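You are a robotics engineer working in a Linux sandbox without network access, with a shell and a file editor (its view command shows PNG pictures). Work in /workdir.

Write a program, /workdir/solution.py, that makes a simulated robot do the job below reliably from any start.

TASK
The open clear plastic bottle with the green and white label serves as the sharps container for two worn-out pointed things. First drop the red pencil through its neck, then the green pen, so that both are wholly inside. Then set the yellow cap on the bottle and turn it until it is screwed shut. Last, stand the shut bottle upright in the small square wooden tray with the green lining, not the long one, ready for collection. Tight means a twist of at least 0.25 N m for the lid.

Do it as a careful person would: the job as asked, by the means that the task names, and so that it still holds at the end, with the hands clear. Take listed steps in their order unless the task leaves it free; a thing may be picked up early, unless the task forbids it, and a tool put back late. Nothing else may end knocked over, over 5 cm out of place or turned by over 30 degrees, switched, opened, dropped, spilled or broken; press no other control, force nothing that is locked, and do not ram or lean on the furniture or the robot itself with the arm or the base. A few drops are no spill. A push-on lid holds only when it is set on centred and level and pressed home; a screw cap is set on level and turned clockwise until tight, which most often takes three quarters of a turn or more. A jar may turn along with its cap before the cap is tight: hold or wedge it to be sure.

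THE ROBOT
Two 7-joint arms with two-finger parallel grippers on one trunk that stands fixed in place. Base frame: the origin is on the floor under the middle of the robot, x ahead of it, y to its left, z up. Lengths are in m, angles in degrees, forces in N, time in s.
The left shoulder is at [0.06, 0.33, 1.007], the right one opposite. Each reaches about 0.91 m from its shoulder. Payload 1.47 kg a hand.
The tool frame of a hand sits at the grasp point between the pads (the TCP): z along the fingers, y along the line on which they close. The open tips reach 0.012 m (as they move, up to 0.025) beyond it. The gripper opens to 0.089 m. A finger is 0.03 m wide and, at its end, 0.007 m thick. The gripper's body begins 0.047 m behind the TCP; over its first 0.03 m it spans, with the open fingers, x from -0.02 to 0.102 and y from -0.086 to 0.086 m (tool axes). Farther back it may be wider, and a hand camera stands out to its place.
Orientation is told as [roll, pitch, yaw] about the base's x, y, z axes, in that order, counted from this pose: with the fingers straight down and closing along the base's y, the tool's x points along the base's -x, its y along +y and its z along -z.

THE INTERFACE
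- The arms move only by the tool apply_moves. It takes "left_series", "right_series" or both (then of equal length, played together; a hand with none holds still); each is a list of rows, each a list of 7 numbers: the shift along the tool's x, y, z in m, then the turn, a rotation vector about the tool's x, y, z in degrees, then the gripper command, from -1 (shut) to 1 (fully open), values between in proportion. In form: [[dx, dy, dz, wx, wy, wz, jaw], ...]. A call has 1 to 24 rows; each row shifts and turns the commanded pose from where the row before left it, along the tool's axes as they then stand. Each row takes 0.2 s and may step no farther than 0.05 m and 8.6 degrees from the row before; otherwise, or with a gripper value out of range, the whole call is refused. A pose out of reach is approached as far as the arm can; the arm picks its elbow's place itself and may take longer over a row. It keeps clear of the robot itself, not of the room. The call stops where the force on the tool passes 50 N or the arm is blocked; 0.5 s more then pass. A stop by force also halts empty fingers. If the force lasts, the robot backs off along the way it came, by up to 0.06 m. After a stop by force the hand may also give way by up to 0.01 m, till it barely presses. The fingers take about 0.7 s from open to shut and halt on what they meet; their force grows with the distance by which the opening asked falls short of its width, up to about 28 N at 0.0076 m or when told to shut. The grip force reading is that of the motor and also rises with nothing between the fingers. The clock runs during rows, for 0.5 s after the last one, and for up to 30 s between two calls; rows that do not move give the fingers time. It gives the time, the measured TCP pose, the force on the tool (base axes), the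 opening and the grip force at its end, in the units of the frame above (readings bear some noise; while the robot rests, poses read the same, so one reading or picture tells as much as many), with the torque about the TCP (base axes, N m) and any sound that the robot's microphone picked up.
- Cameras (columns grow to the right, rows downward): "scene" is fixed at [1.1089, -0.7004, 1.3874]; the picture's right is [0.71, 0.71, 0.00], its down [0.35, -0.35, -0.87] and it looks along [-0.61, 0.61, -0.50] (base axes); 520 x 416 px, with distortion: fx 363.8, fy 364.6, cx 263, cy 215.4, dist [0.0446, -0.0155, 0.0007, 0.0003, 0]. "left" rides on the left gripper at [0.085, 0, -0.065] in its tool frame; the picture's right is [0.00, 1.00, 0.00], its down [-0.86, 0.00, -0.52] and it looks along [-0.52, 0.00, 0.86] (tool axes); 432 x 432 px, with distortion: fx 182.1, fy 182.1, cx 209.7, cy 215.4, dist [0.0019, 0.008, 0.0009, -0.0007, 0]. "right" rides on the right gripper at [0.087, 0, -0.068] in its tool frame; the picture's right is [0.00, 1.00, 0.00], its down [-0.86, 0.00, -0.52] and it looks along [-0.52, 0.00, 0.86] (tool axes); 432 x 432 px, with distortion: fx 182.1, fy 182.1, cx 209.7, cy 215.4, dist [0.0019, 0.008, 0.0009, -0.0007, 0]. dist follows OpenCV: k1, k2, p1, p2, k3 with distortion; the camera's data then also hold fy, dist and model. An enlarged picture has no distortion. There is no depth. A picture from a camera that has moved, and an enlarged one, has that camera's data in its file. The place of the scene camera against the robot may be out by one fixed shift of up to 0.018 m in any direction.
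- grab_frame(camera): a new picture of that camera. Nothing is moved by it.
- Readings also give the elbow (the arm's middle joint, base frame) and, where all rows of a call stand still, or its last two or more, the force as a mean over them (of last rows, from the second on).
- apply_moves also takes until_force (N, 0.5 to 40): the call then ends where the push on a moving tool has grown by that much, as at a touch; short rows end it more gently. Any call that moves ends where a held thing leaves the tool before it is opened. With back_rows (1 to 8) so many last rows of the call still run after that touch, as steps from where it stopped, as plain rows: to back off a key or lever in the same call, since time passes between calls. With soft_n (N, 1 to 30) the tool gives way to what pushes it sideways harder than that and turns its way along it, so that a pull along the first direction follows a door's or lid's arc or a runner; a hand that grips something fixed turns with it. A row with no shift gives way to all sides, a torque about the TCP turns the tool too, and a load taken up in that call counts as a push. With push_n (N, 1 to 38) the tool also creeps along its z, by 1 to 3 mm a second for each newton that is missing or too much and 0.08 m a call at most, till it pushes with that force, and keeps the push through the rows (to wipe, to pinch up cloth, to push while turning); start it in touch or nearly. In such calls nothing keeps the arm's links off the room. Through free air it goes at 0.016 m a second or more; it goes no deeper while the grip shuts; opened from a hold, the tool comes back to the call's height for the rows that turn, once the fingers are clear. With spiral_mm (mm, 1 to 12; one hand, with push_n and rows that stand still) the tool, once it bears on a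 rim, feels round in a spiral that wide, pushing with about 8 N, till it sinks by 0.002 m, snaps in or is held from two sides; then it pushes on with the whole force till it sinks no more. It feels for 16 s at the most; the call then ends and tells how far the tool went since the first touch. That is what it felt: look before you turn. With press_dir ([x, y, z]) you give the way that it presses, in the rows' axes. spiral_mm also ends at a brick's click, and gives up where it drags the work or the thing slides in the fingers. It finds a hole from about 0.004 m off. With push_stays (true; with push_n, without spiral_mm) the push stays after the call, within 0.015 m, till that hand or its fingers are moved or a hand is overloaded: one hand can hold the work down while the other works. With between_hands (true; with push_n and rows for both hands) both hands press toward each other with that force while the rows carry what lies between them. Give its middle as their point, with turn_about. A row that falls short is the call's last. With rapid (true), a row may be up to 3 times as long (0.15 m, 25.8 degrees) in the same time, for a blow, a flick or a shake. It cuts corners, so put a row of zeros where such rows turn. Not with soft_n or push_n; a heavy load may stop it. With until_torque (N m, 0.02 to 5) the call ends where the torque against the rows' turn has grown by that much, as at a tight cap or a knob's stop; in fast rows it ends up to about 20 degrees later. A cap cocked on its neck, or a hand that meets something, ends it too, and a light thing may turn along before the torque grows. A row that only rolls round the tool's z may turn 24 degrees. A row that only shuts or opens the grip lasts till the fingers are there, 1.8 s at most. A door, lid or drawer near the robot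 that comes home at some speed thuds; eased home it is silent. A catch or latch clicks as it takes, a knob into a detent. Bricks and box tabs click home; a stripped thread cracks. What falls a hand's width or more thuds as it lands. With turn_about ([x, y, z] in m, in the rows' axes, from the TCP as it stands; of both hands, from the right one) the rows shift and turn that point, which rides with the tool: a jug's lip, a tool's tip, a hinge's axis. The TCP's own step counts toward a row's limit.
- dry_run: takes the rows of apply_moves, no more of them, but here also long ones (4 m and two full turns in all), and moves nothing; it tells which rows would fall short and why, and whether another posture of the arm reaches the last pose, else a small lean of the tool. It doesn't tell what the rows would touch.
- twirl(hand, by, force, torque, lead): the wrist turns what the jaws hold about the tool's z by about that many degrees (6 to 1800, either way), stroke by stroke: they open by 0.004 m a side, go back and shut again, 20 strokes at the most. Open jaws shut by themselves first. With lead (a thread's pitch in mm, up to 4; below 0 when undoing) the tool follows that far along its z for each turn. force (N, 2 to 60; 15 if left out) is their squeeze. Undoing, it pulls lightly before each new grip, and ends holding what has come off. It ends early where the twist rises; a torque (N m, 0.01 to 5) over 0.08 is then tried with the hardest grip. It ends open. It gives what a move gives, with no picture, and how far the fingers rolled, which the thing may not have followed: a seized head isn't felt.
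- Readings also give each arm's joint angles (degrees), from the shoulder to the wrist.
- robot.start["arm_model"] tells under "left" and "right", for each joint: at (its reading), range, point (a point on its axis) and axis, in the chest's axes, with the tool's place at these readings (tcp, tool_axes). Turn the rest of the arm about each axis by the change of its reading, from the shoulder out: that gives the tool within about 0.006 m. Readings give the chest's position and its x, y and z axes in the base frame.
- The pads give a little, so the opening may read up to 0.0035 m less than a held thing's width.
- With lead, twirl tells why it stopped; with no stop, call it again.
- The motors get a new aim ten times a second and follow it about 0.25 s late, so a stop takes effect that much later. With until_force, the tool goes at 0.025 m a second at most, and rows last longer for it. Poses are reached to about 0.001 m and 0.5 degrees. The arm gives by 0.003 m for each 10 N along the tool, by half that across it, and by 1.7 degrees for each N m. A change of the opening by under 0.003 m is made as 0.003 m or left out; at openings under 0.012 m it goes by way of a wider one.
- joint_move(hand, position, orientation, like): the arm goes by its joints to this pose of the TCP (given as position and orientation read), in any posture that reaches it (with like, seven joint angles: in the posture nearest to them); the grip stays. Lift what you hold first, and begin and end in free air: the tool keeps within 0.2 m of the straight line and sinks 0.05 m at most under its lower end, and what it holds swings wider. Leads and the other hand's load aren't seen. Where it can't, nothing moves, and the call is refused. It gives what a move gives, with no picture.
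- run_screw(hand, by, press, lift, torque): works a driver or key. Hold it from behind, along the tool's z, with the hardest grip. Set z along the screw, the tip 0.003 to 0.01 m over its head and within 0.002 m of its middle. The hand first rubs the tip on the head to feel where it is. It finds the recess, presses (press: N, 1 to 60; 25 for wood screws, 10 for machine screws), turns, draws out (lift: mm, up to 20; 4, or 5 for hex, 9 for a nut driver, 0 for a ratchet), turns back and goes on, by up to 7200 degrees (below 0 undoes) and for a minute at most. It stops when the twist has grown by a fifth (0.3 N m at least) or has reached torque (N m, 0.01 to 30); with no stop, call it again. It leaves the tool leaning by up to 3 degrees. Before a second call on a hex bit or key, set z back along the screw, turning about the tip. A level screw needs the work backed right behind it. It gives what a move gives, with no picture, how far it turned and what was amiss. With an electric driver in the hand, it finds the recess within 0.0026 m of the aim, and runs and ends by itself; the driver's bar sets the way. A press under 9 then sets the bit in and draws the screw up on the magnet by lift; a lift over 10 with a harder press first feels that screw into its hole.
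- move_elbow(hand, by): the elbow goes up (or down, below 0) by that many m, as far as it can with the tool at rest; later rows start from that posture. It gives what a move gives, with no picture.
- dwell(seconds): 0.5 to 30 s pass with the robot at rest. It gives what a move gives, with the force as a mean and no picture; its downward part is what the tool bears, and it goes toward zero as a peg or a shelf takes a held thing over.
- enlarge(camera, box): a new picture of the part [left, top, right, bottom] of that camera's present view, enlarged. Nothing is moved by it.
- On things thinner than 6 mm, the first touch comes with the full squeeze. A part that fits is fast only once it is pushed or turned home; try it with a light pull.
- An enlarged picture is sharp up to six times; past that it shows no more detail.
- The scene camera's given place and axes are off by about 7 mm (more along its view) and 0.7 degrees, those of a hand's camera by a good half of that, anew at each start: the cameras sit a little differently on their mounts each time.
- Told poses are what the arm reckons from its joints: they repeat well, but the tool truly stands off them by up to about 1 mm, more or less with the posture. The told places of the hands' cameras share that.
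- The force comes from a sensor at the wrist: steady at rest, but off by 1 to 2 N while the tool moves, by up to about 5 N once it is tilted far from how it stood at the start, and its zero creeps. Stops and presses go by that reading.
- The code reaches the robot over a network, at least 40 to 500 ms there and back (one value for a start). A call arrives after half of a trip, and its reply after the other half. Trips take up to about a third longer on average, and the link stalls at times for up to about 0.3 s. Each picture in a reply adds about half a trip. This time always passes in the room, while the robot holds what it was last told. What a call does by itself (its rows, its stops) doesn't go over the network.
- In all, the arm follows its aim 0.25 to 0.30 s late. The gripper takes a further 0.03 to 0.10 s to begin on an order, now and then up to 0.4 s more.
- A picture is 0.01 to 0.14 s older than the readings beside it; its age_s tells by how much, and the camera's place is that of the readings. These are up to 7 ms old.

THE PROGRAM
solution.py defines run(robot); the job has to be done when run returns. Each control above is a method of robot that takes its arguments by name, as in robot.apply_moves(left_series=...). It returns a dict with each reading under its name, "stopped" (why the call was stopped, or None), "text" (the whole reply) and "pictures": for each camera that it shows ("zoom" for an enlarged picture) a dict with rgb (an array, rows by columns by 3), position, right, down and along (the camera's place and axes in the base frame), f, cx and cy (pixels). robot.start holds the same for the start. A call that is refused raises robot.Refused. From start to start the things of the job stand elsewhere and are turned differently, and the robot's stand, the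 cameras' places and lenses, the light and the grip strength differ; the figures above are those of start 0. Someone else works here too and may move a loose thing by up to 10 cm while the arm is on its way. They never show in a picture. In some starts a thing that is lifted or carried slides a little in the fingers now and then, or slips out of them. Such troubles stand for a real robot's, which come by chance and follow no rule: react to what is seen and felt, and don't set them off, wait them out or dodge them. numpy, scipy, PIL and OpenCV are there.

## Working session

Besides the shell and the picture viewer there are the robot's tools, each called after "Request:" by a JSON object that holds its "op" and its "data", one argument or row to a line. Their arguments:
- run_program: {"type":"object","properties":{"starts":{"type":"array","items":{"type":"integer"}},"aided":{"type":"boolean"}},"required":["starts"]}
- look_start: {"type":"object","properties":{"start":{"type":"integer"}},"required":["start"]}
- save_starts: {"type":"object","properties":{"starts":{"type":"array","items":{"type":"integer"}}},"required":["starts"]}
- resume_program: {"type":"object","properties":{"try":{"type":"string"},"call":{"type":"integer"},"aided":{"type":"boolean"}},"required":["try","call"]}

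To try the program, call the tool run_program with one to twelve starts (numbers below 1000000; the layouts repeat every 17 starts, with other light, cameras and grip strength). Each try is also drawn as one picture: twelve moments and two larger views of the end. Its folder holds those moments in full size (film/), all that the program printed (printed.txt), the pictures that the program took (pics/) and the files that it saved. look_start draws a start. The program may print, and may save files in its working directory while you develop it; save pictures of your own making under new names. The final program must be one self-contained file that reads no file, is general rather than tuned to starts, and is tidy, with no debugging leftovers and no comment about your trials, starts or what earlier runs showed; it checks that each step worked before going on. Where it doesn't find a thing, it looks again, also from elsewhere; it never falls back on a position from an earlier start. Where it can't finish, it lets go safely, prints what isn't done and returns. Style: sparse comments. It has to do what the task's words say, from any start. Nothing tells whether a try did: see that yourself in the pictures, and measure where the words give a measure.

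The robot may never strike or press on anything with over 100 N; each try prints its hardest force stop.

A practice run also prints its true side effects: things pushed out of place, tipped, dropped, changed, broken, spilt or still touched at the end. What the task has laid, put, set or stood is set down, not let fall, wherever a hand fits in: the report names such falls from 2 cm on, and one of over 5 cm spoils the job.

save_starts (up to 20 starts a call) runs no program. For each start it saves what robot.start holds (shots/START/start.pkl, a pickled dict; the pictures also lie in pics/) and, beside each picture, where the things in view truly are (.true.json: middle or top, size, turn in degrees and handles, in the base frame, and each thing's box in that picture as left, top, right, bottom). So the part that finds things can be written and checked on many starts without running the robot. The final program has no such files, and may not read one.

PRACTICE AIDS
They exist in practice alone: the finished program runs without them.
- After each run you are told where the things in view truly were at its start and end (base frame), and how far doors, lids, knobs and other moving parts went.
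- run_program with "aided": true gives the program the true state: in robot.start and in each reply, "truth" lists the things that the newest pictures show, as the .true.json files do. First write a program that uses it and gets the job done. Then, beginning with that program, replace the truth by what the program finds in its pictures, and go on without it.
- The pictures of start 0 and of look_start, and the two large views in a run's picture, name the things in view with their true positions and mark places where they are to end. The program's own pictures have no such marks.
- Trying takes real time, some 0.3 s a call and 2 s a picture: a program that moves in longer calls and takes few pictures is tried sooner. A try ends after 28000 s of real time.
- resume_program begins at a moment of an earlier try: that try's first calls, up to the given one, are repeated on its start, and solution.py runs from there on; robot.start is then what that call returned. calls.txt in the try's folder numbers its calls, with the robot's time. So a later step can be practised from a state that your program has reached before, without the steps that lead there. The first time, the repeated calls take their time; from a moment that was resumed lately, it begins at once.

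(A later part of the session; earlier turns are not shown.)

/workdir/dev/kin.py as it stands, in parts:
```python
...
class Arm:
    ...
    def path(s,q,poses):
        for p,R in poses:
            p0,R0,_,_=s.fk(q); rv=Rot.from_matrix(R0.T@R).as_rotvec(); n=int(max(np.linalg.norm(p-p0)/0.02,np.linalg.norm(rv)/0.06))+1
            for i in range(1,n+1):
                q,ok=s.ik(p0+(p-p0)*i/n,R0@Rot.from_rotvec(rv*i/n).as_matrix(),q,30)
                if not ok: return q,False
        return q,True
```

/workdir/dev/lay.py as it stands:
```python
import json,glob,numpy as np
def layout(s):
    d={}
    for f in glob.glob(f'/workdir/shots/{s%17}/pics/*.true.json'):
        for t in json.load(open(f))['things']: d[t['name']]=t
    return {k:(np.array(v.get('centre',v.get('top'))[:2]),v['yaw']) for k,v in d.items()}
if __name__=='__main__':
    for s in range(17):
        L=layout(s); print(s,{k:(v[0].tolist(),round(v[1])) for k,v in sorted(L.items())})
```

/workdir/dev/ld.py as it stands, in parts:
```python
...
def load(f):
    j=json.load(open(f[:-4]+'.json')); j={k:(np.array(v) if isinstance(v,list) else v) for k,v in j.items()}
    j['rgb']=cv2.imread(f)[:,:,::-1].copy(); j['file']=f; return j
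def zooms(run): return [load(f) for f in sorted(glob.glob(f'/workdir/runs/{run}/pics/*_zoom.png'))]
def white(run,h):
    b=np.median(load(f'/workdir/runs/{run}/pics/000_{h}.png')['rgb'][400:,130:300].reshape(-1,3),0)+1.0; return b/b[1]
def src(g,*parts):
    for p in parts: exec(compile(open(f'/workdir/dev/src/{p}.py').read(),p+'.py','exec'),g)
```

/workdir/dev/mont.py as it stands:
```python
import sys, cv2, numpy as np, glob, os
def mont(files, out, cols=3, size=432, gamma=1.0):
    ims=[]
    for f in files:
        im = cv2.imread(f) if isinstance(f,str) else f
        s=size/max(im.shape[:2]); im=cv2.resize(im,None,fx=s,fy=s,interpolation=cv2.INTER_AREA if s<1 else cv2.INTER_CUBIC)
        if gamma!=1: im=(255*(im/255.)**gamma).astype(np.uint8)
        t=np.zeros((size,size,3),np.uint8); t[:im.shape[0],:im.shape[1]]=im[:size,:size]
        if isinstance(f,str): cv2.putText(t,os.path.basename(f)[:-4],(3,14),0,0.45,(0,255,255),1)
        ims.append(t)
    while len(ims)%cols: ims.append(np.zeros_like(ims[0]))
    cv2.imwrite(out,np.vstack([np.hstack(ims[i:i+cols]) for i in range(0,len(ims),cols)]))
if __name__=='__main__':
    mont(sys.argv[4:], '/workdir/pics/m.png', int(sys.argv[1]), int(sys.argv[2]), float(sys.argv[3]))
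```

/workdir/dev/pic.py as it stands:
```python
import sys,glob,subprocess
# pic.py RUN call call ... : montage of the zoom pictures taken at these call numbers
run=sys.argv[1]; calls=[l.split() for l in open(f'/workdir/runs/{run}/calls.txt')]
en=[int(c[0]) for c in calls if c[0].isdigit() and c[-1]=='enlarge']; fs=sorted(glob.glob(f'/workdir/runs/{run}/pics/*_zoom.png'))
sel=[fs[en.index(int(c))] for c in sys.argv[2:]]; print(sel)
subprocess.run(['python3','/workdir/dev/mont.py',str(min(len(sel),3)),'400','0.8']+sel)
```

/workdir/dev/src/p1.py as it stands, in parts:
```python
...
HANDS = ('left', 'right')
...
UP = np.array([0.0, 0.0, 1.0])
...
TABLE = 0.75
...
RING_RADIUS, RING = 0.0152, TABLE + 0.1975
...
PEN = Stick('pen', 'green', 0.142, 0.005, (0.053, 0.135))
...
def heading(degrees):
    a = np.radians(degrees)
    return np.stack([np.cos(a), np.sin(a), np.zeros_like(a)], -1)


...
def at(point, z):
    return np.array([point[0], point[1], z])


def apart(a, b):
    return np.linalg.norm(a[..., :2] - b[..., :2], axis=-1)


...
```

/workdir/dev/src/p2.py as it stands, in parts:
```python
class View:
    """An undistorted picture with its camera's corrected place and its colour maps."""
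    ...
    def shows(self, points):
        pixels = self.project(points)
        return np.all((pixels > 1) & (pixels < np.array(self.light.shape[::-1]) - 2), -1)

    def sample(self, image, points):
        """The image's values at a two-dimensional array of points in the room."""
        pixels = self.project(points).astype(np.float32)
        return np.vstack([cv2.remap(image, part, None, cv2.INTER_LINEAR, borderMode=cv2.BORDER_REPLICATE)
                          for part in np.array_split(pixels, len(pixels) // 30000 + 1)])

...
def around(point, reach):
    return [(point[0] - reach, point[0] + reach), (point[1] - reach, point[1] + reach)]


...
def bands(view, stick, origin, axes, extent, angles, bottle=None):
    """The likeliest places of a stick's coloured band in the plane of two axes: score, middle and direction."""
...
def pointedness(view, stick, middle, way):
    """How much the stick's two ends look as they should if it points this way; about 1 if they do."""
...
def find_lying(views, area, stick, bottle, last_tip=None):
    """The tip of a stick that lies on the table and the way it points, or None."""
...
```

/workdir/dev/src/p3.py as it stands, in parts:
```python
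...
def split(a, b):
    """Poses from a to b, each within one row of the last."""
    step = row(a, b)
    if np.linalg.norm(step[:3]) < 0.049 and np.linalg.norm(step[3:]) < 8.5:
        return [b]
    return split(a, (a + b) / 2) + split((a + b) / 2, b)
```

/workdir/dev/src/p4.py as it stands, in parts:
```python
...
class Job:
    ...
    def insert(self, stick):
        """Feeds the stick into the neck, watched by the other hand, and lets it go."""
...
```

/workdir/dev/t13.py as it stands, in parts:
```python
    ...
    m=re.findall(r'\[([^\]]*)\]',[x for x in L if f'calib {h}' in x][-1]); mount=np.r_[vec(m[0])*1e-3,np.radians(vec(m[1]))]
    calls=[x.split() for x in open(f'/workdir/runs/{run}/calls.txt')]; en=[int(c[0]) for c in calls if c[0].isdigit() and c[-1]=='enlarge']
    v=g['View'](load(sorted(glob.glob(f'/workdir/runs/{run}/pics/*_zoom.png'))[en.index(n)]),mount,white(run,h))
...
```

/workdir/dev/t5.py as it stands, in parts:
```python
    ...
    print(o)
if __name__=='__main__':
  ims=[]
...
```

Request:
{"op": "run_program", "data": {
  "starts": [95,96,97,98,99,100,101,102,103,104,105,106]
}}

```text
start 95: the program ran to its end; ended at 559 s after 309 calls; force stops 0; side effects: none; picture: runs/026_start95/film.png
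truly, at the start (base frame, m): pencil middle [0.668, -0.166, 0.754], turned 86.0 degrees; water bottle middle [0.551, -0.07, 0.856], turned 99.0 degrees; pen middle [0.524, -0.321, 0.755], turned -17.0 degrees; weighing tray top [0.64, 0.351, 0.755], turned 76.0 degrees
truly, at the end (base frame, m): pencil middle [0.553, -0.066, 0.84], turned -132.0 degrees; water bottle middle [0.55, -0.071, 0.856], turned 99.0 degrees; pen middle [0.524, -0.321, 0.755], turned -17.0 degrees; weighing tray top [0.64, 0.351, 0.755], turned 76.0 degrees; weighing tray middle [0.64, 0.351, 0.758], turned 76.0 degrees
truly, parts that move: clock rocker turns from -6 (shut) to 6 (open) degrees: -6 at the start, -6 to -6 on the way, -6 at the end; clock minutes button slides from 0 (shut) to 3 (open) mm: -0 at the start, -0 to -0 on the way, -0 at the end; clock start button slides from 0 (shut) to 3 (open) mm: -0 at the start, -0 to -0 on the way, -0 at the end; clock reset button slides from 0 (shut) to 3 (open) mm: -0 at the start, -0 to -0 on the way, -0 at the end; clock power switch slides from 0 (shut) to 14 (open) mm: 14 at the start, 14 to 14 on the way, 14 at the end; battery lid turns from 0 (shut) to 88 (open) degrees: -0 at the start, -0 to -0 on the way, -0 at the end; battery lid catch slides from 0 (shut) to 9 (open) mm: 0 at the start, 0 to 0 on the way, 0 at the end
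Could not drop the pencil in: the pencil is not in the fingers.
Could not drop the pencil in: the pencil is not in the fingers.
Could not drop the pencil in: stopped in row 5 (right hand): the held thing left the tool.
Could not drop the pen in: the pen was no longer where it had been seen.
Could not drop the pen in: the pen was no longer where it had been seen.
Could not drop the pen in: the pen was no longer where it had been seen.
Could not drop the pen in: the pen was no longer where it had been seen.
Could not drop the pen in: the pen was no longer where it had been seen.
Could not drop the pen in: the pen was no longer where it had been seen.
Not done: drop the pen in, screw the cap on, stand the bottle in the tray.

start 96: the program ran to its end; ended at 346 s after 212 calls; force stops 0; side effects: none; picture: runs/026_start96/film.png
truly, at the start (base frame, m): pencil middle [0.634, -0.031, 0.754], turned 91.0 degrees; water bottle middle [0.563, -0.049, 0.856], turned 59.0 degrees; pen middle [0.658, -0.509, 0.755], turned 14.0 degrees; weighing tray top [0.639, 0.199, 0.755], turned 94.0 degrees
truly, at the end (base frame, m): pencil middle [0.632, 0.197, 0.845], turned 66.0 degrees; water bottle middle [0.639, 0.198, 0.861], turned 59.0 degrees; pen middle [0.64, 0.206, 0.828], turned -86.0 degrees; weighing tray top [0.639, 0.199, 0.755], turned 94.0 degrees; lid middle [0.639, 0.198, 0.965], turned 8.0 degrees
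truly, parts that move: clock rocker turns from -6 (shut) to 6 (open) degrees: -6 at the start, -6 to -6 on the way, -6 at the end; clock minutes button slides from 0 (shut) to 3 (open) mm: -0 at the start, -0 to -0 on the way, -0 at the end; clock start button slides from 0 (shut) to 3 (open) mm: -0 at the start, -0 to -0 on the way, -0 at the end; battery lid turns from 0 (shut) to 88 (open) degrees: -0 at the start, -0 to -0 on the way, -0 at the end; battery lid catch slides from 0 (shut) to 9 (open) mm: 0 at the start, 0 to 0 on the way, 0 at the end; clock reset button slides from 0 (shut) to 3 (open) mm: -0 at the start, -0 to -0 on the way, -0 at the end; clock power switch slides from 0 (shut) to 14 (open) mm: 14 at the start, 14 to 14 on the way, 14 at the end; ink pad lid turns from 0 (shut) to 130 (open) degrees: -0 at the start, -0 to -0 on the way, -0 at the end
Could not drop the pen in: the pen was no longer where it had been seen.
The cap is tight at 0.41 N m.

start 97: the program ran to its end; ended at 341 s after 185 calls; force stops 0; side effects: none; picture: runs/026_start97/film.png
truly, at the start (base frame, m): pencil middle [0.601, -0.116, 0.754], turned -105.0 degrees; water bottle middle [0.612, 0.02, 0.856], turned -101.0 degrees; pen middle [0.723, -0.114, 0.755], turned 86.0 degrees; weighing tray top [0.705, 0.202, 0.755], turned -175.0 degrees
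truly, at the end (base frame, m): pencil middle [0.709, 0.202, 0.845], turned 143.0 degrees; water bottle middle [0.705, 0.202, 0.861], turned -100.0 degrees; pen middle [0.701, 0.196, 0.827], turned 123.0 degrees; weighing tray top [0.705, 0.202, 0.755], turned -175.0 degrees; lid middle [0.705, 0.202, 0.965], turned 9.0 degrees
truly, parts that move: clock minutes button slides from 0 (shut) to 3 (open) mm: -0 at the start, -0 to -0 on the way, -0 at the end; clock start button slides from 0 (shut) to 3 (open) mm: -0 at the start, -0 to -0 on the way, -0 at the end; clock rocker turns from -6 (shut) to 6 (open) degrees: -6 at the start, -6 to -6 on the way, -6 at the end; battery lid turns from 0 (shut) to 88 (open) degrees: -0 at the start, -0 to -0 on the way, -0 at the end; kitchen scale tare button slides from 0 (shut) to 2 (open) mm: -0 at the start, -0 to -0 on the way, -0 at the end; clock reset button slides from 0 (shut) to 3 (open) mm: -0 at the start, -0 to -0 on the way, -0 at the end; battery lid catch slides from 0 (shut) to 9 (open) mm: 0 at the start, 0 to 0 on the way, 0 at the end; ink pad lid turns from 0 (shut) to 130 (open) degrees: -0 at the start, -0 to -0 on the way, -0 at the end
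The cap is tight at 0.39 N m.

start 98: the program ran to its end; ended at 325 s after 190 calls; force stops 0; side effects: none; picture: runs/026_start98/film.png
truly, at the start (base frame, m): pencil middle [0.514, -0.29, 0.754], turned -77.0 degrees; water bottle middle [0.613, -0.138, 0.856], turned -178.0 degrees; pen middle [0.659, -0.353, 0.755], turned -37.0 degrees; weighing tray top [0.595, 0.368, 0.755], turned 167.0 degrees
truly, at the end (base frame, m): pencil middle [0.596, 0.362, 0.845], turned 99.0 degrees; water bottle middle [0.596, 0.365, 0.861], turned -180.0 degrees; pen middle [0.585, 0.369, 0.828], turned 34.0 degrees; weighing tray top [0.595, 0.368, 0.755], turned 167.0 degrees; lid middle [0.596, 0.365, 0.965], turned 9.0 degrees; weighing tray middle [0.595, 0.368, 0.758], turned 167.0 degrees
truly, parts that move: clock rocker turns from -6 (shut) to 6 (open) degrees: -6 at the start, -6 to -6 on the way, -6 at the end; clock minutes button slides from 0 (shut) to 3 (open) mm: -0 at the start, -0 to -0 on the way, -0 at the end; clock start button slides from 0 (shut) to 3 (open) mm: -0 at the start, -0 to -0 on the way, -0 at the end; clock reset button slides from 0 (shut) to 3 (open) mm: -0 at the start, -0 to -0 on the way, -0 at the end; clock power switch slides from 0 (shut) to 14 (open) mm: 14 at the start, 14 to 14 on the way, 14 at the end; battery lid turns from 0 (shut) to 88 (open) degrees: -0 at the start, -0 to -0 on the way, -0 at the end; battery lid catch slides from 0 (shut) to 9 (open) mm: 0 at the start, 0 to 0 on the way, 0 at the end; ink pad lid turns from 0 (shut) to 130 (open) degrees: -0 at the start, -0 to -0 on the way, -0 at the end
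The cap is tight at 0.37 N m.

start 99: the program ran to its end; ended at 673 s after 327 calls; force stops 8, the hardest at 80 N; side effects: none; picture: runs/026_start99/film.png
truly, at the start (base frame, m): pencil middle [0.553, -0.075, 0.754], turned -108.0 degrees; water bottle middle [0.732, 0.171, 0.856], turned 126.0 degrees; pen middle [0.623, -0.323, 0.755], turned -102.0 degrees; weighing tray top [0.651, 0.315, 0.755], turned 118.0 degrees
truly, at the end (base frame, m): pencil middle [0.655, 0.313, 0.845], turned 149.0 degrees; water bottle middle [0.651, 0.314, 0.861], turned 126.0 degrees; pen middle [0.643, 0.312, 0.827], turned 70.0 degrees; weighing tray top [0.651, 0.315, 0.755], turned 118.0 degrees; lid middle [0.651, 0.314, 0.965], turned 13.0 degrees
truly, parts that move: clock rocker turns from -6 (shut) to 6 (open) degrees: -6 at the start, -6 to -6 on the way, -6 at the end; clock reset button slides from 0 (shut) to 3 (open) mm: -0 at the start, -0 to -0 on the way, -0 at the end; clock power switch slides from 0 (shut) to 14 (open) mm: 14 at the start, 14 to 14 on the way, 14 at the end; clock start button slides from 0 (shut) to 3 (open) mm: -0 at the start, -0 to -0 on the way, -0 at the end; ink pad lid turns from 0 (shut) to 130 (open) degrees: -0 at the start, -0 to -0 on the way, -0 at the end; clock minutes button slides from 0 (shut) to 3 (open) mm: -0 at the start, -0 to -0 on the way, -0 at the end; battery lid turns from 0 (shut) to 88 (open) degrees: -0 at the start, -0 to -0 on the way, -0 at the end; battery lid catch slides from 0 (shut) to 9 (open) mm: 0 at the start, 0 to 0 on the way, 0 at the end
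Could not drop the pencil in: stopped in row 5 (right hand): the held thing left the tool.
Could not drop the pen in: stopped in row 9 (right hand): the held thing left the tool.
Could not drop the pen in: the pen did not enter the neck.
Could not drop the pen in: stopped in row 4 (left hand): the force on the tool passed its limit at 57 N (the readings are from after the stop) (hand on the other arm).
The cap is tight at 0.40 N m.

start 100: the program ran to its end; ended at 307 s after 179 calls; force stops 0; side effects: none; picture: runs/026_start100/film.png
truly, at the start (base frame, m): pencil middle [0.631, -0.108, 0.754], turned 12.0 degrees; water bottle middle [0.646, 0.097, 0.856], turned -17.0 degrees; pen middle [0.623, -0.297, 0.755], turned -44.0 degrees; weighing tray top [0.552, 0.428, 0.755], turned 121.0 degrees
truly, at the end (base frame, m): pencil middle [0.558, 0.427, 0.845], turned 136.0 degrees; water bottle middle [0.553, 0.426, 0.861], turned -18.0 degrees; pen middle [0.542, 0.422, 0.829], turned -6.0 degrees; weighing tray top [0.552, 0.428, 0.755], turned 121.0 degrees; lid middle [0.553, 0.426, 0.965], turned 8.0 degrees; weighing tray middle [0.552, 0.428, 0.758], turned 121.0 degrees
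truly, parts that move: clock rocker turns from -6 (shut) to 6 (open) degrees: -6 at the start, -6 to -6 on the way, -6 at the end; clock start button slides from 0 (shut) to 3 (open) mm: -0 at the start, -0 to -0 on the way, -0 at the end; clock minutes button slides from 0 (shut) to 3 (open) mm: -0 at the start, -0 to -0 on the way, -0 at the end; clock reset button slides from 0 (shut) to 3 (open) mm: -0 at the start, -0 to -0 on the way, -0 at the end; ink pad lid turns from 0 (shut) to 130 (open) degrees: -0 at the start, -0 to -0 on the way, -0 at the end; kitchen scale tare button slides from 0 (shut) to 2 (open) mm: -0 at the start, -0 to -0 on the way, -0 at the end; clock power switch slides from 0 (shut) to 14 (open) mm: 14 at the start, 14 to 14 on the way, 14 at the end; battery lid turns from 0 (shut) to 88 (open) degrees: -0 at the start, -0 to -0 on the way, -0 at the end
The cap is tight at 0.41 N m.

start 101: the program ran to its end; ended at 357 s after 208 calls; force stops 0; side effects: none; picture: runs/026_start101/film.png
truly, at the start (base frame, m): pencil middle [0.684, -0.268, 0.754], turned 76.0 degrees; water bottle middle [0.598, 0.025, 0.856], turned 36.0 degrees; pen middle [0.546, -0.123, 0.755], turned 51.0 degrees; weighing tray top [0.621, 0.209, 0.755], turned -105.0 degrees
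truly, at the end (base frame, m): pencil middle [0.618, 0.211, 0.845], turned -80.0 degrees; water bottle middle [0.621, 0.206, 0.861], turned 36.0 degrees; pen middle [0.627, 0.203, 0.828], turned -162.0 degrees; weighing tray top [0.621, 0.209, 0.755], turned -105.0 degrees; lid middle [0.621, 0.206, 0.965], turned 7.0 degrees
truly, parts that move: clock rocker turns from -6 (shut) to 6 (open) degrees: -6 at the start, -6 to -6 on the way, -6 at the end; clock minutes button slides from 0 (shut) to 3 (open) mm: -0 at the start, -0 to -0 on the way, -0 at the end; clock start button slides from 0 (shut) to 3 (open) mm: -0 at the start, -0 to -0 on the way, -0 at the end; clock reset button slides from 0 (shut) to 3 (open) mm: -0 at the start, -0 to -0 on the way, -0 at the end; battery lid turns from 0 (shut) to 88 (open) degrees: -0 at the start, -0 to -0 on the way, -0 at the end; battery lid catch slides from 0 (shut) to 9 (open) mm: 0 at the start, 0 to 0 on the way, 0 at the end; clock power switch slides from 0 (shut) to 14 (open) mm: 14 at the start, 14 to 14 on the way, 14 at the end; kitchen scale tare button slides from 0 (shut) to 2 (open) mm: -0 at the start, -0 to -0 on the way, -0 at the end
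Could not drop the pencil in: stopped in row 5 (right hand): the held thing left the tool.
The cap is tight at 0.40 N m.

start 102: the program ran to its end; ended at 294 s after 176 calls; force stops 0; side effects: none; picture: runs/026_start102/film.png
truly, at the start (base frame, m): pencil middle [0.446, -0.298, 0.754], turned 65.0 degrees; water bottle middle [0.489, 0.134, 0.856], turned 25.0 degrees; pen middle [0.603, -0.491, 0.755], turned 164.0 degrees; weighing tray top [0.626, 0.301, 0.755], turned -93.0 degrees
truly, at the end (base frame, m): pencil middle [0.632, 0.304, 0.845], turned -161.0 degrees; water bottle middle [0.628, 0.301, 0.861], turned 26.0 degrees; pen middle [0.622, 0.293, 0.828], turned 102.0 degrees; weighing tray top [0.626, 0.301, 0.755], turned -93.0 degrees; lid middle [0.628, 0.301, 0.965], turned 11.0 degrees; weighing tray middle [0.626, 0.301, 0.758], turned -93.0 degrees
truly, parts that move: clock rocker turns from -6 (shut) to 6 (open) degrees: -6 at the start, -6 to -6 on the way, -6 at the end; clock power switch slides from 0 (shut) to 14 (open) mm: 14 at the start, 14 to 14 on the way, 14 at the end; clock start button slides from 0 (shut) to 3 (open) mm: -0 at the start, -0 to -0 on the way, -0 at the end; clock minutes button slides from 0 (shut) to 3 (open) mm: -0 at the start, -0 to -0 on the way, -0 at the end; clock reset button slides from 0 (shut) to 3 (open) mm: -0 at the start, -0 to -0 on the way, -0 at the end; battery lid catch slides from 0 (shut) to 9 (open) mm: 0 at the start, 0 to 0 on the way, 0 at the end; battery lid turns from 0 (shut) to 88 (open) degrees: -0 at the start, -0 to -0 on the way, -0 at the end; kitchen scale tare button slides from 0 (shut) to 2 (open) mm: -0 at the start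, -0 to -0 on the way, -0 at the end
The cap is tight at 0.37 N m.

start 103: the program ran to its end; ended at 342 s after 193 calls; force stops 0; side effects: none; picture: runs/026_start103/film.png
truly, at the start (base frame, m): pencil middle [0.637, 0.022, 0.754], turned -85.0 degrees; water bottle middle [0.522, -0.064, 0.856], turned 29.0 degrees; pen middle [0.456, -0.443, 0.755], turned 57.0 degrees; weighing tray top [0.476, 0.345, 0.755], turned 179.0 degrees
truly, at the end (base frame, m): pencil middle [0.481, 0.341, 0.845], turned 152.0 degrees; water bottle middle [0.477, 0.344, 0.861], turned 29.0 degrees; pen middle [0.466, 0.343, 0.828], turned 44.0 degrees; weighing tray top [0.476, 0.345, 0.755], turned 179.0 degrees; lid middle [0.477, 0.344, 0.965], turned 8.0 degrees; weighing tray middle [0.476, 0.345, 0.758], turned 179.0 degrees
truly, parts that move: clock rocker turns from -6 (shut) to 6 (open) degrees: -6 at the start, -6 to -6 on the way, -6 at the end; clock minutes button slides from 0 (shut) to 3 (open) mm: -0 at the start, -0 to -0 on the way, -0 at the end; clock start button slides from 0 (shut) to 3 (open) mm: -0 at the start, -0 to -0 on the way, -0 at the end; clock reset button slides from 0 (shut) to 3 (open) mm: -0 at the start, -0 to -0 on the way, -0 at the end; clock power switch slides from 0 (shut) to 14 (open) mm: 14 at the start, 14 to 14 on the way, 14 at the end; battery lid turns from 0 (shut) to 88 (open) degrees: -0 at the start, -0 to -0 on the way, -0 at the end; ink pad lid turns from 0 (shut) to 130 (open) degrees: -0 at the start, -0 to -0 on the way, -0 at the end; kitchen scale tare button slides from 0 (shut) to 2 (open) mm: -0 at the start, -0 to -0 on the way, -0 at the end
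Could not drop the pencil in: the fingers met something on their way to the pencil.
The cap is tight at 0.39 N m.

start 104: the program ran to its end; ended at 362 s after 186 calls; force stops 0; side effects: none; picture: runs/026_start104/film.png
truly, at the start (base frame, m): pencil middle [0.618, 0.032, 0.754], turned -151.0 degrees; water bottle middle [0.636, -0.135, 0.856], turned -13.0 degrees; pen middle [0.615, -0.325, 0.755], turned 104.0 degrees; weighing tray top [0.586, 0.314, 0.755], turned 156.0 degrees
truly, at the end (base frame, m): pencil middle [0.589, 0.31, 0.845], turned 60.0 degrees; water bottle middle [0.589, 0.316, 0.861], turned -13.0 degrees; pen middle [0.587, 0.326, 0.829], turned -119.0 degrees; weighing tray top [0.586, 0.314, 0.755], turned 156.0 degrees; lid middle [0.589, 0.316, 0.965], turned 8.0 degrees; weighing tray middle [0.586, 0.314, 0.758], turned 156.0 degrees
truly, parts that move: clock rocker turns from -6 (shut) to 6 (open) degrees: -6 at the start, -6 to -6 on the way, -6 at the end; clock minutes button slides from 0 (shut) to 3 (open) mm: -0 at the start, -0 to -0 on the way, -0 at the end; clock start button slides from 0 (shut) to 3 (open) mm: -0 at the start, -0 to -0 on the way, -0 at the end; clock reset button slides from 0 (shut) to 3 (open) mm: -0 at the start, -0 to -0 on the way, -0 at the end; battery lid turns from 0 (shut) to 88 (open) degrees: -0 at the start, -0 to -0 on the way, -0 at the end; battery lid catch slides from 0 (shut) to 9 (open) mm: 0 at the start, 0 to 0 on the way, 0 at the end; ink pad lid turns from 0 (shut) to 130 (open) degrees: -0 at the start, -0 to -0 on the way, -0 at the end; clock power switch slides from 0 (shut) to 14 (open) mm: 14 at the start, 14 to 14 on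 the way, 14 at the end
The cap is tight at 0.41 N m.

start 105: the program ran to its end; ended at 393 s after 221 calls; force stops 0; side effects: none; picture: runs/026_start105/film.png
truly, at the start (base frame, m): pencil middle [0.453, -0.109, 0.754], turned 94.0 degrees; water bottle middle [0.671, 0.021, 0.856], turned -33.0 degrees; pen middle [0.511, -0.358, 0.755], turned 167.0 degrees; weighing tray top [0.622, 0.256, 0.755], turned 2.0 degrees
truly, at the end (base frame, m): pencil middle [0.619, 0.252, 0.845], turned 52.0 degrees; water bottle middle [0.624, 0.253, 0.861], turned -30.0 degrees; pen middle [0.63, 0.256, 0.828], turned -108.0 degrees; weighing tray top [0.622, 0.256, 0.755], turned 2.0 degrees; lid middle [0.624, 0.253, 0.965], turned 9.0 degrees
truly, parts that move: clock rocker turns from -6 (shut) to 6 (open) degrees: -6 at the start, -6 to -6 on the way, -6 at the end; clock minutes button slides from 0 (shut) to 3 (open) mm: -0 at the start, -0 to -0 on the way, -0 at the end; clock start button slides from 0 (shut) to 3 (open) mm: -0 at the start, -0 to -0 on the way, -0 at the end; clock reset button slides from 0 (shut) to 3 (open) mm: -0 at the start, -0 to -0 on the way, -0 at the end; clock power switch slides from 0 (shut) to 14 (open) mm: 14 at the start, 14 to 14 on the way, 14 at the end; kitchen scale tare button slides from 0 (shut) to 2 (open) mm: -0 at the start, -0 to -0 on the way, -0 at the end; ink pad lid turns from 0 (shut) to 130 (open) degrees: -0 at the start, -0 to -0 on the way, -0 at the end; battery lid turns from 0 (shut) to 88 (open) degrees: -0 at the start, -0 to -0 on the way, -0 at the end
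Could not drop the pen in: the pen is not in the fingers.
The cap is tight at 0.41 N m.

start 106: the program ran to its end; ended at 312 s after 179 calls; force stops 0; side effects: none; picture: runs/026_start106/film.png
truly, at the start (base frame, m): pencil middle [0.636, -0.103, 0.754], turned 36.0 degrees; water bottle middle [0.536, 0.136, 0.856], turned 36.0 degrees; pen middle [0.523, -0.178, 0.755], turned 100.0 degrees; weighing tray top [0.521, 0.304, 0.755], turned 10.0 degrees
truly, at the end (base frame, m): pencil middle [0.519, 0.299, 0.845], turned 85.0 degrees; water bottle middle [0.523, 0.302, 0.861], turned 37.0 degrees; pen middle [0.527, 0.3, 0.825], turned 76.0 degrees; weighing tray top [0.521, 0.304, 0.755], turned 10.0 degrees; lid middle [0.523, 0.302, 0.965], turned 8.0 degrees; weighing tray middle [0.521, 0.304, 0.758], turned 10.0 degrees
truly, parts that move: clock rocker turns from -6 (shut) to 6 (open) degrees: -6 at the start, -6 to -6 on the way, -6 at the end; clock start button slides from 0 (shut) to 3 (open) mm: -0 at the start, -0 to -0 on the way, -0 at the end; clock minutes button slides from 0 (shut) to 3 (open) mm: -0 at the start, -0 to -0 on the way, -0 at the end; clock reset button slides from 0 (shut) to 3 (open) mm: -0 at the start, -0 to -0 on the way, -0 at the end; battery lid turns from 0 (shut) to 88 (open) degrees: -0 at the start, -0 to -0 on the way, -0 at the end; kitchen scale tare button slides from 0 (shut) to 2 (open) mm: -0 at the start, -0 to -0 on the way, -0 at the end; clock power switch slides from 0 (shut) to 14 (open) mm: 14 at the start, 14 to 14 on the way, 14 at the end; ink pad lid turns from 0 (shut) to 130 (open) degrees: -0 at the start, -0 to -0 on the way, -0 at the end
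The cap is tight at 0.42 N m.
```

```bash
cd /workdir; awk '{printf "%s:%s:%s ",$1,$2,substr($4,1,1)}' runs/026_start95/calls.txt | fold -w 200 | tail -12; cat dev/ld.py; ls runs/026_start95/pics | tail -8; cat runs/026_start95/pics/$(ls runs/026_start95/pics | grep zoom.json | tail -1)
```

```text
:a 116:193.4:a 117:194.8:a 118:197.4:a 119:200.4:a 120:204.4:a 121:206.9:a 122:207.2:e 123:209.8:a 124:213.2:a 125:213.5:e 126:218.6:a 127:223.4:a 128:224.5:a 129:226.5:a 130:227.8:a 131:229.6:a 132:2
30.8:a 133:232.8:a 134:234.3:a 135:236.7:a 136:237.9:a 137:240.6:a 138:245.4:a 139:250.3:a 140:251.5:a 141:251.8:e 142:252.2:e 143:260.5:a 144:261.7:a 145:262.0:e 146:264.4:a 147:269.2:a 148:270.3:a 1
49:272.1:a 150:272.3:e 151:274.1:a 152:274.4:e 153:275.7:a 154:278.1:a 155:279.6:a 156:282.6:a 157:287.5:a 158:290.4:a 159:290.7:e 160:291.1:e 161:291.5:e 162:291.9:e 163:294.0:a 164:294.4:e 165:294.8
:e 166:295.2:e 167:295.6:e 168:299.0:a 169:299.3:e 170:299.7:e 171:300.1:e 172:300.5:e 173:311.0:a 174:315.0:a 175:315.3:e 176:317.7:a 177:321.7:a 178:323.3:a 179:323.6:e 180:325.3:a 181:325.6:e 182:3
26.9:a 183:329.4:a 184:330.8:a 185:333.9:a 186:339.5:a 187:342.4:a 188:342.6:e 189:343.1:e 190:343.5:e 191:343.9:e 192:345.9:a 193:346.2:e 194:346.6:e 195:347.0:e 196:347.4:e 197:350.8:a 198:351.1:e 1
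99:351.5:e 200:352.0:e 201:352.4:e 202:356.4:a 203:356.6:e 204:357.1:e 205:357.5:e 206:357.9:e 207:370.3:a 208:375.1:a 209:377.8:a 210:378.0:e 211:380.4:a 212:382.7:a 213:384.4:a 214:384.7:e 215:386.5
:a 216:386.7:e 217:388.1:a 218:390.5:a 219:391.8:a 220:395.6:a 221:401.2:a 222:404.1:a 223:404.4:e 224:404.8:e 225:405.2:e 226:405.6:e 227:408.1:a 228:408.3:e 229:408.7:e 230:409.2:e 231:409.6:e 232:4
17.9:a 233:421.2:a 234:421.4:e 235:423.8:a 236:428.8:a 237:430.6:a 238:432.2:a 239:432.4:e 240:434.2:a 241:434.5:e 242:435.9:a 243:438.3:a 244:439.5:a 245:442.7:a 246:448.4:a 247:451.2:a 248:451.5:e 2
49:451.9:e 250:452.3:e 251:452.7:e 252:454.9:a 253:455.1:e 254:455.6:e 255:456.0:e 256:456.4:e 257:459.8:a 258:460.1:e 259:460.5:e 260:460.9:e 261:461.3:e 262:472.6:a 263:476.7:a 264:476.9:e 265:479.4
:a 266:483.4:a 267:485.0:a 268:485.2:e 269:487.0:a 270:487.3:e 271:488.6:a 272:491.1:a 273:492.6:a 274:495.8:a 275:501.4:a 276:504.2:a 277:504.5:e 278:504.9:e 279:505.4:e 280:505.8:e 281:507.8:a 282:5
08.1:e 283:508.5:e 284:509.0:e 285:509.4:e 286:512.8:a 287:513.0:e 288:513.4:e 289:513.9:e 290:514.3:e 291:518.3:a 292:518.6:e 293:519.0:e 294:519.4:e 295:519.8:e 296:532.9:a 297:537.8:a 298:540.2:a 2
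99:540.5:e 300:542.9:a 301:545.2:a 302:547.7:a 303:547.9:e 304:549.7:a 305:550.0:e 306:551.3:a 307:553.9:a 308:555.4:a 309:558.4:a import json,glob,cv2,numpy as np,sys,os
sys.path.insert(0,'/workdir/dev')
from lay import layout
np.set_printoptions(precision=3,suppress=True,linewidth=200)
def load(f):
    j=json.load(open(f[:-4]+'.json')); j={k:(np.array(v) if isinstance(v,list) else v) for k,v in j.items()}
    j['rgb']=cv2.imread(f)[:,:,::-1].copy(); j['file']=f; return j
def zooms(run): return [load(f) for f in sorted(glob.glob(f'/workdir/runs/{run}/pics/*_zoom.png'))]
def white(run,h):
    b=np.median(load(f'/workdir/runs/{run}/pics/000_{h}.png')['rgb'][400:,130:300].reshape(-1,3),0)+1.0; return b/b[1]
def src(g,*parts):
    for p in parts: exec(compile(open(f'/workdir/dev/src/{p}.py').read(),p+'.py','exec'),g)
336_zoom.json
336_zoom.png
341_zoom.json
341_zoom.png
345_zoom.json
345_zoom.png
347_zoom.json
347_zoom.png
{"position": [0.5941, -0.3481, 0.889], "right": [-0.3274, -0.9449, 0.0042], "down": [-0.8071, 0.2819, 0.5187], "along": [-0.4914, 0.1665, -0.8549], "f": 298.9, "cx": 216.8, "cy": 233.1, "age_s": 0.037}
```

```bash
cd /workdir; python3 dev/pic.py 026_start95 150 152 179 181 214 216
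```

```text
['/workdir/runs/026_start95/pics/180_zoom.png', '/workdir/runs/026_start95/pics/182_zoom.png', '/workdir/runs/026_start95/pics/212_zoom.png', '/workdir/runs/026_start95/pics/214_zoom.png', '/workdir/runs/026_start95/pics/250_zoom.png', '/workdir/runs/026_start95/pics/252_zoom.png']
```

View /workdir/pics/m.png

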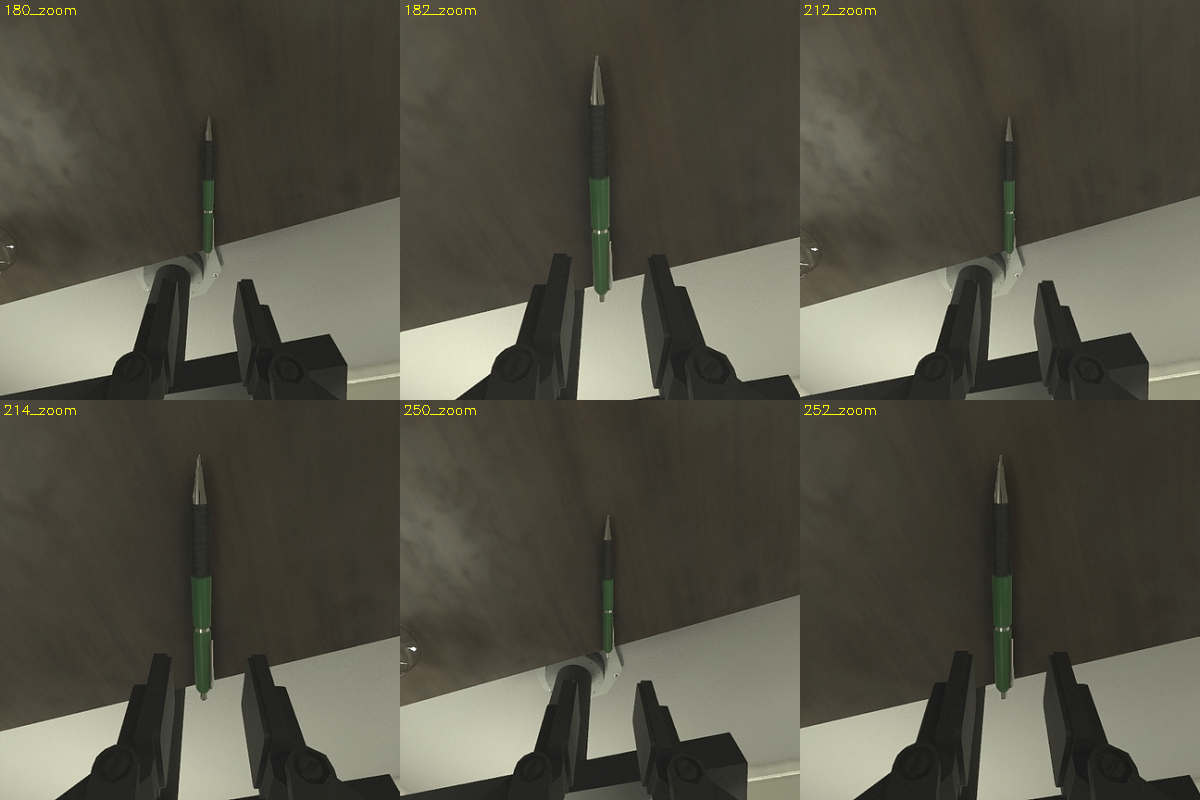

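```bash
cd /workdir; cat > dev/t10.py <<'E'
import sys; sys.path.insert(0,'dev')
from ld import *
g=globals(); src(g,'p1','p2')
def zoom_at(run,call):
    calls=[l.split() for l in open(f'/workdir/runs/{run}/calls.txt')]
    en=[int(c[0]) for c in calls if c[0].isdigit() and c[-1]=='enlarge']; fs=sorted(glob.glob(f'/workdir/runs/{run}/pics/*_zoom.png'))
    return load(fs[en.index(call)])
if __name__=='__main__':
  run='026_start95'
  for c in (150,152,179,181,214,216,239,241):
    v=View(zoom_at(run,c),np.zeros(6),white(run,'right'))
    tip=np.array([0.593,-0.343,0.755]); way=heading(-17.)
    mid=tip-0.071*way
    print(c,find_lying([v],around(mid,0.13),PEN,np.array([0.55,-0.07,RING]),tip),find_lying.dbg[:4])
    for s,m,w in list(bands(v,PEN,(TABLE+PEN.radius)*UP,np.eye(3)[:2],around(mid,0.13),range(0,180,4)))[:1]:
        for ww in (w,-w):
            t=m+sum(PEN.band)/2*ww
            line=t-np.linspace(-0.004,0.056,16)[:,None]*ww
            strip=v.sample(v.light,line+np.array([0,-0.01,0.01])[:,None,None]*np.cross(UP,ww))
            print('  ',ww[:2],pointedness(v,PEN,m,ww),np.round(strip[0]-strip[1:].mean(0),1))
E
python3 dev/t10.py
```

```text
150 (array([ 0.5923, -0.3476,  0.755 ]), array([ 0.9462, -0.3237, -0.    ])) [(0.97, -0.48), (0.97, 0.99), (0.19, -0.16), (0.19, -0.83)]
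   [-0.9462  0.3237] -0.48472562 [0.1 0.1 0.1 0.2 0.1 0.1 0.1 0.2 0.1 0.2 0.3 0.4 0.3 0.4 0.  0.1]
   [ 0.9462 -0.3237] 0.69442946 [ 0.  -0.   0.1  0.3  0.4  0.5 -0.  -0.1  0.  -0.   0.   0.   0.  -0.  -0.   0.3]
152 (array([ 0.4122, -0.2877,  0.755 ]), array([-0.9524,  0.3049,  0.    ])) [(0.97, 1.33), (0.97, 0.8), (0.03, -0.02), (0.03, -0.9)]
   [-0.9524  0.3049] 1.33147 [-0.  -0.   0.  -0.   0.   0.   0.  -0.  -0.  -0.  -0.   0.  -0.7 -0.7 -1.  -0.9]
   [ 0.9524 -0.3049] 0.5022744 [ 0.   0.5  0.5  0.5  0.2  0.1 -0.1 -0.   0.  -0.  -0.  -0.   0.  -0.  -0.1  0.2]
179 (array([ 0.5921, -0.3477,  0.755 ]), array([ 0.9459, -0.3244, -0.    ])) [(0.97, -0.56), (0.97, 0.97), (0.18, -0.12), (0.18, -0.81)]
   [-0.9459  0.3244] -0.558908 [ 0.1  0.1  0.1  0.1  0.1  0.1  0.   0.2  0.1  0.1  0.2  0.2  0.2  0.5  0.1 -0. ]
   [ 0.9459 -0.3244] 0.6715131 [ 0.  -0.   0.2  0.2  0.4  0.5 -0.1 -0.1  0.  -0.  -0.   0.   0.  -0.  -0.   0.3]
181 (array([ 0.4119, -0.2877,  0.755 ]), array([-0.9528,  0.3036,  0.    ])) [(0.97, 1.33), (0.97, 0.83), (-0.01, -0.01), (-0.01, -1.08)]
   [-0.9528  0.3036] 1.3336483 [-0.  -0.   0.   0.  -0.   0.   0.   0.   0.  -0.  -0.   0.  -0.8 -0.7 -1.  -0.9]
   [ 0.9528 -0.3036] 0.53122437 [ 0.   0.7  0.5  0.5  0.3  0.2 -0.1 -0.1 -0.  -0.1 -0.1 -0.   0.  -0.  -0.   0.2]
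214 (array([ 0.5922, -0.347 ,  0.755 ]), array([ 0.9477, -0.319 , -0.    ])) [(0.97, -0.92), (0.97, 1.0), (0.18, -0.14), (0.18, -0.83)]
   [-0.9477  0.319 ] -0.9223532 [ 0.1  0.1  0.1  0.1  0.1  0.1  0.1  0.3  0.   0.   0.1  0.2  0.3  0.7  0.  -0. ]
   [ 0.9477 -0.319 ] 0.701249 [ 0.   0.3  0.4  0.4  0.5  0.5 -0.1 -0.1  0.  -0.  -0.   0.   0.  -0.  -0.   0.3]
216 (array([ 0.412 , -0.2879,  0.755 ]), array([-0.953,  0.303,  0.   ])) [(0.97, 1.34), (0.97, 0.92), (0.04, 0.01), (0.04, -1.15)]
   [-0.953  0.303] 1.3400466 [-0.  -0.   0.   0.  -0.   0.   0.   0.   0.  -0.  -0.   0.  -0.7 -0.7 -1.1 -0.9]
   [ 0.953 -0.303] 0.6188226 [ 0.   0.5  0.5  0.5  0.2  0.3 -0.1 -0.1 -0.  -0.1 -0.1 -0.  -0.  -0.  -0.   0.3]
239 (array([ 0.5923, -0.347 ,  0.755 ]), array([ 0.9474, -0.3199, -0.    ])) [(0.97, -0.42), (0.97, 1.09), (0.22, -0.19), (0.22, -0.74)]
   [-0.9474  0.3199] -0.42405286 [ 0.1  0.1  0.1  0.1  0.1  0.1  0.1  0.2  0.1  0.2  0.3  0.3  0.3  0.4 -0.   0.1]
   [ 0.9474 -0.3199] 0.7918512 [ 0.   0.2  0.4  0.4  0.5  0.5 -0.1 -0.   0.  -0.  -0.  -0.  -0.1 -0.  -0.   0.3]
241 (array([ 0.4121, -0.2877,  0.755 ]), array([-0.953 ,  0.3029,  0.    ])) [(0.97, 1.49), (0.97, 1.07), (-0.01, -0.0), (-0.01, -0.69)]
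   [-0.953   0.3029] 1.4919169 [ 0.   0.  -0.   0.  -0.   0.   0.   0.   0.  -0.  -0.   0.  -0.9 -0.8 -1.1 -0.9]
   [ 0.953  -0.3029] 0.7736579 [ 0.   0.5  0.6  0.6  0.4  0.4 -0.1 -0.1  0.  -0.1 -0.1 -0.   0.  -0.  -0.   0.2]
```

```bash
cd /workdir; cat > dev/t11.py <<'E'
import sys; sys.path.insert(0,'dev')
from ld import *
from multiprocessing import Pool
g=globals(); src(g,'p1','p2')
def one(run):
    s=int(run.split('start')[1]); L=layout(s%17)
    if 'pen' not in L: return []
    c,y=L['pen']; way=heading(float(y)); tip=at(c,TABLE+.005)+way*.071
    z=zooms(run); out=[]
    views=[('s',View(dict(z[i],rgb=np.hstack([z[i]['rgb'],z[i+1]['rgb']])),np.zeros(6),white(run,HANDS[i//2%2]))) for i in (0,2,4,6)]
    for p in z[8:]:
        if np.linalg.norm(p['position']-tip)<0.26 and p['along'][2]<-0.84 and p['position'][2]<0.99: views.append(('c',View(p,np.zeros(6),white(run,'right'))))
    for kind,v in views:
        for sc,m,w in list(bands(v,PEN,(TABLE+PEN.radius)*UP,np.eye(3)[:2],around(c,0.12),range(0,180,4),at(L['water bottle'][0],RING)))[:1]:
            if apart(m,tip-0.094*way)>0.02 or abs(w@way)<0.98: continue
            w=w*np.sign(w@way); r=[]
            for ww in (w,-w):
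                t=m+0.094*ww
                def ridge(a,b):
                    line=t-np.linspace(a,b,8)[:,None]*ww
                    strip=v.sample(v.light,line+np.array([0,-0.01,0.01])[:,None,None]*np.cross(UP,ww)).mean(1)
                    return strip[0]-strip[1:].mean()
                ok=v.shows(np.array([t-0.008*ww,t-0.135*ww])).all()
                r+=[ridge(.008,.017)*ok,ridge(.024,.04)*ok,ridge(.045,.051)*ok]
            out.append((run,kind,sc,*r))
    return out
runs=[os.path.basename(d) for p in('018','019','022','026') for d in sorted(glob.glob(f'runs/{p}_*'))]
with Pool(6) as P: R=sum(P.map(one,runs),[])
import pickle; pickle.dump(R,open('dev/pen_cues.pkl','wb'))
for kind in 'sc':
    A=np.array([r[2:] for r in R if r[1]==kind]); print(kind,len(A)); print(np.percentile(A,[0,5,25,50,75,95,100],axis=0).T)
E
python3 dev/t11.py
```

```text
s 124
[[ 0.4367  0.8405  0.9313  0.9646  0.98    0.9902  0.9939]
 [-0.3027 -0.0209  0.2894  0.586   0.7905  1.0192  1.2543]
 [-0.6638 -0.4658 -0.2288 -0.1161 -0.0442  0.0074  0.0607]
 [-0.577  -0.3961 -0.1583 -0.0772 -0.0082  0.0497  0.0806]
 [-0.1592 -0.0409 -0.0095  0.      0.0132  0.0336  0.0567]
 [-0.0703 -0.0386 -0.0143 -0.0021  0.0121  0.1057  0.2171]
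 [-0.0353  0.      0.2832  0.3836  0.5405  0.7958  0.9219]]
c 105
[[ 0.4146  0.5956  0.9325  0.9696  0.9801  0.9911  0.9964]
 [-0.0171  0.0432  0.3206  0.4685  0.6676  0.9001  1.3509]
 [-0.1923 -0.1469 -0.0839 -0.043  -0.0009  0.0969  0.1343]
 [-0.1741 -0.1258 -0.0577 -0.0324  0.019   0.1023  0.2389]
 [-0.4094 -0.0898 -0.0131  0.0047  0.0163  0.0904  0.1601]
 [-0.5084 -0.0392 -0.0152  0.0012  0.0197  0.1321  0.3601]
 [-0.8894 -0.5634  0.1596  0.4158  0.6148  0.8984  0.949 ]]
```

```bash
cd /workdir; python3 - <<'E'
import pickle,numpy as np,collections
R=pickle.load(open('dev/pen_cues.pkl','rb'))
F={'old':lambda c,g,n:(c-n)/.6,'A':lambda c,g,n:(c-g-max(n,0))/.6,'B':lambda c,g,n:(c-max(n,g))/.6}
for k,f in F.items():
    for kind in 'sc':
        a=np.array([(f(*r[3:6]),f(*r[6:9])) for r in R if r[1]==kind])
        print(k,kind,'right>0.3',(a[:,0]>.3).mean().round(2),'wrong>0.3',(a[:,1]>.3).sum(),'wrong max',a[:,1].max().round(2),'wrong>right',((a[:,1]>a[:,0])&(a[:,1]>.3)).sum())
    best=collections.defaultdict(list)
    for r in R:
        if r[1]=='s': best[r[0]].append(f(*r[3:6]))
    print('  runs',len(best),'lowest best cue',np.sort([max(v) for v in best.values()])[:6].round(2))
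for r in R:
    if r[1]=='c' and F['B'](*r[6:9])>.3: print(r[0],np.round(r[2:],2))
E
```

```text
old s right>0.3 0.94 wrong>0.3 0 wrong max 0.04 wrong>right 0
old c right>0.3 0.9 wrong>0.3 7 wrong max 1.49 wrong>right 6
  runs 44 lowest best cue [0.83 0.87 0.87 0.88 0.92 0.93]
A s right>0.3 0.95 wrong>0.3 0 wrong max 0.03 wrong>right 0
A c right>0.3 0.9 wrong>0.3 1 wrong max 0.39 wrong>right 1
  runs 44 lowest best cue [0.89 0.89 0.92 0.94 0.98 1.02]
B s right>0.3 0.94 wrong>0.3 0 wrong max 0.03 wrong>right 0
B c right>0.3 0.9 wrong>0.3 0 wrong max 0.03 wrong>right 0
  runs 44 lowest best cue [0.83 0.87 0.87 0.88 0.92 0.93]
```

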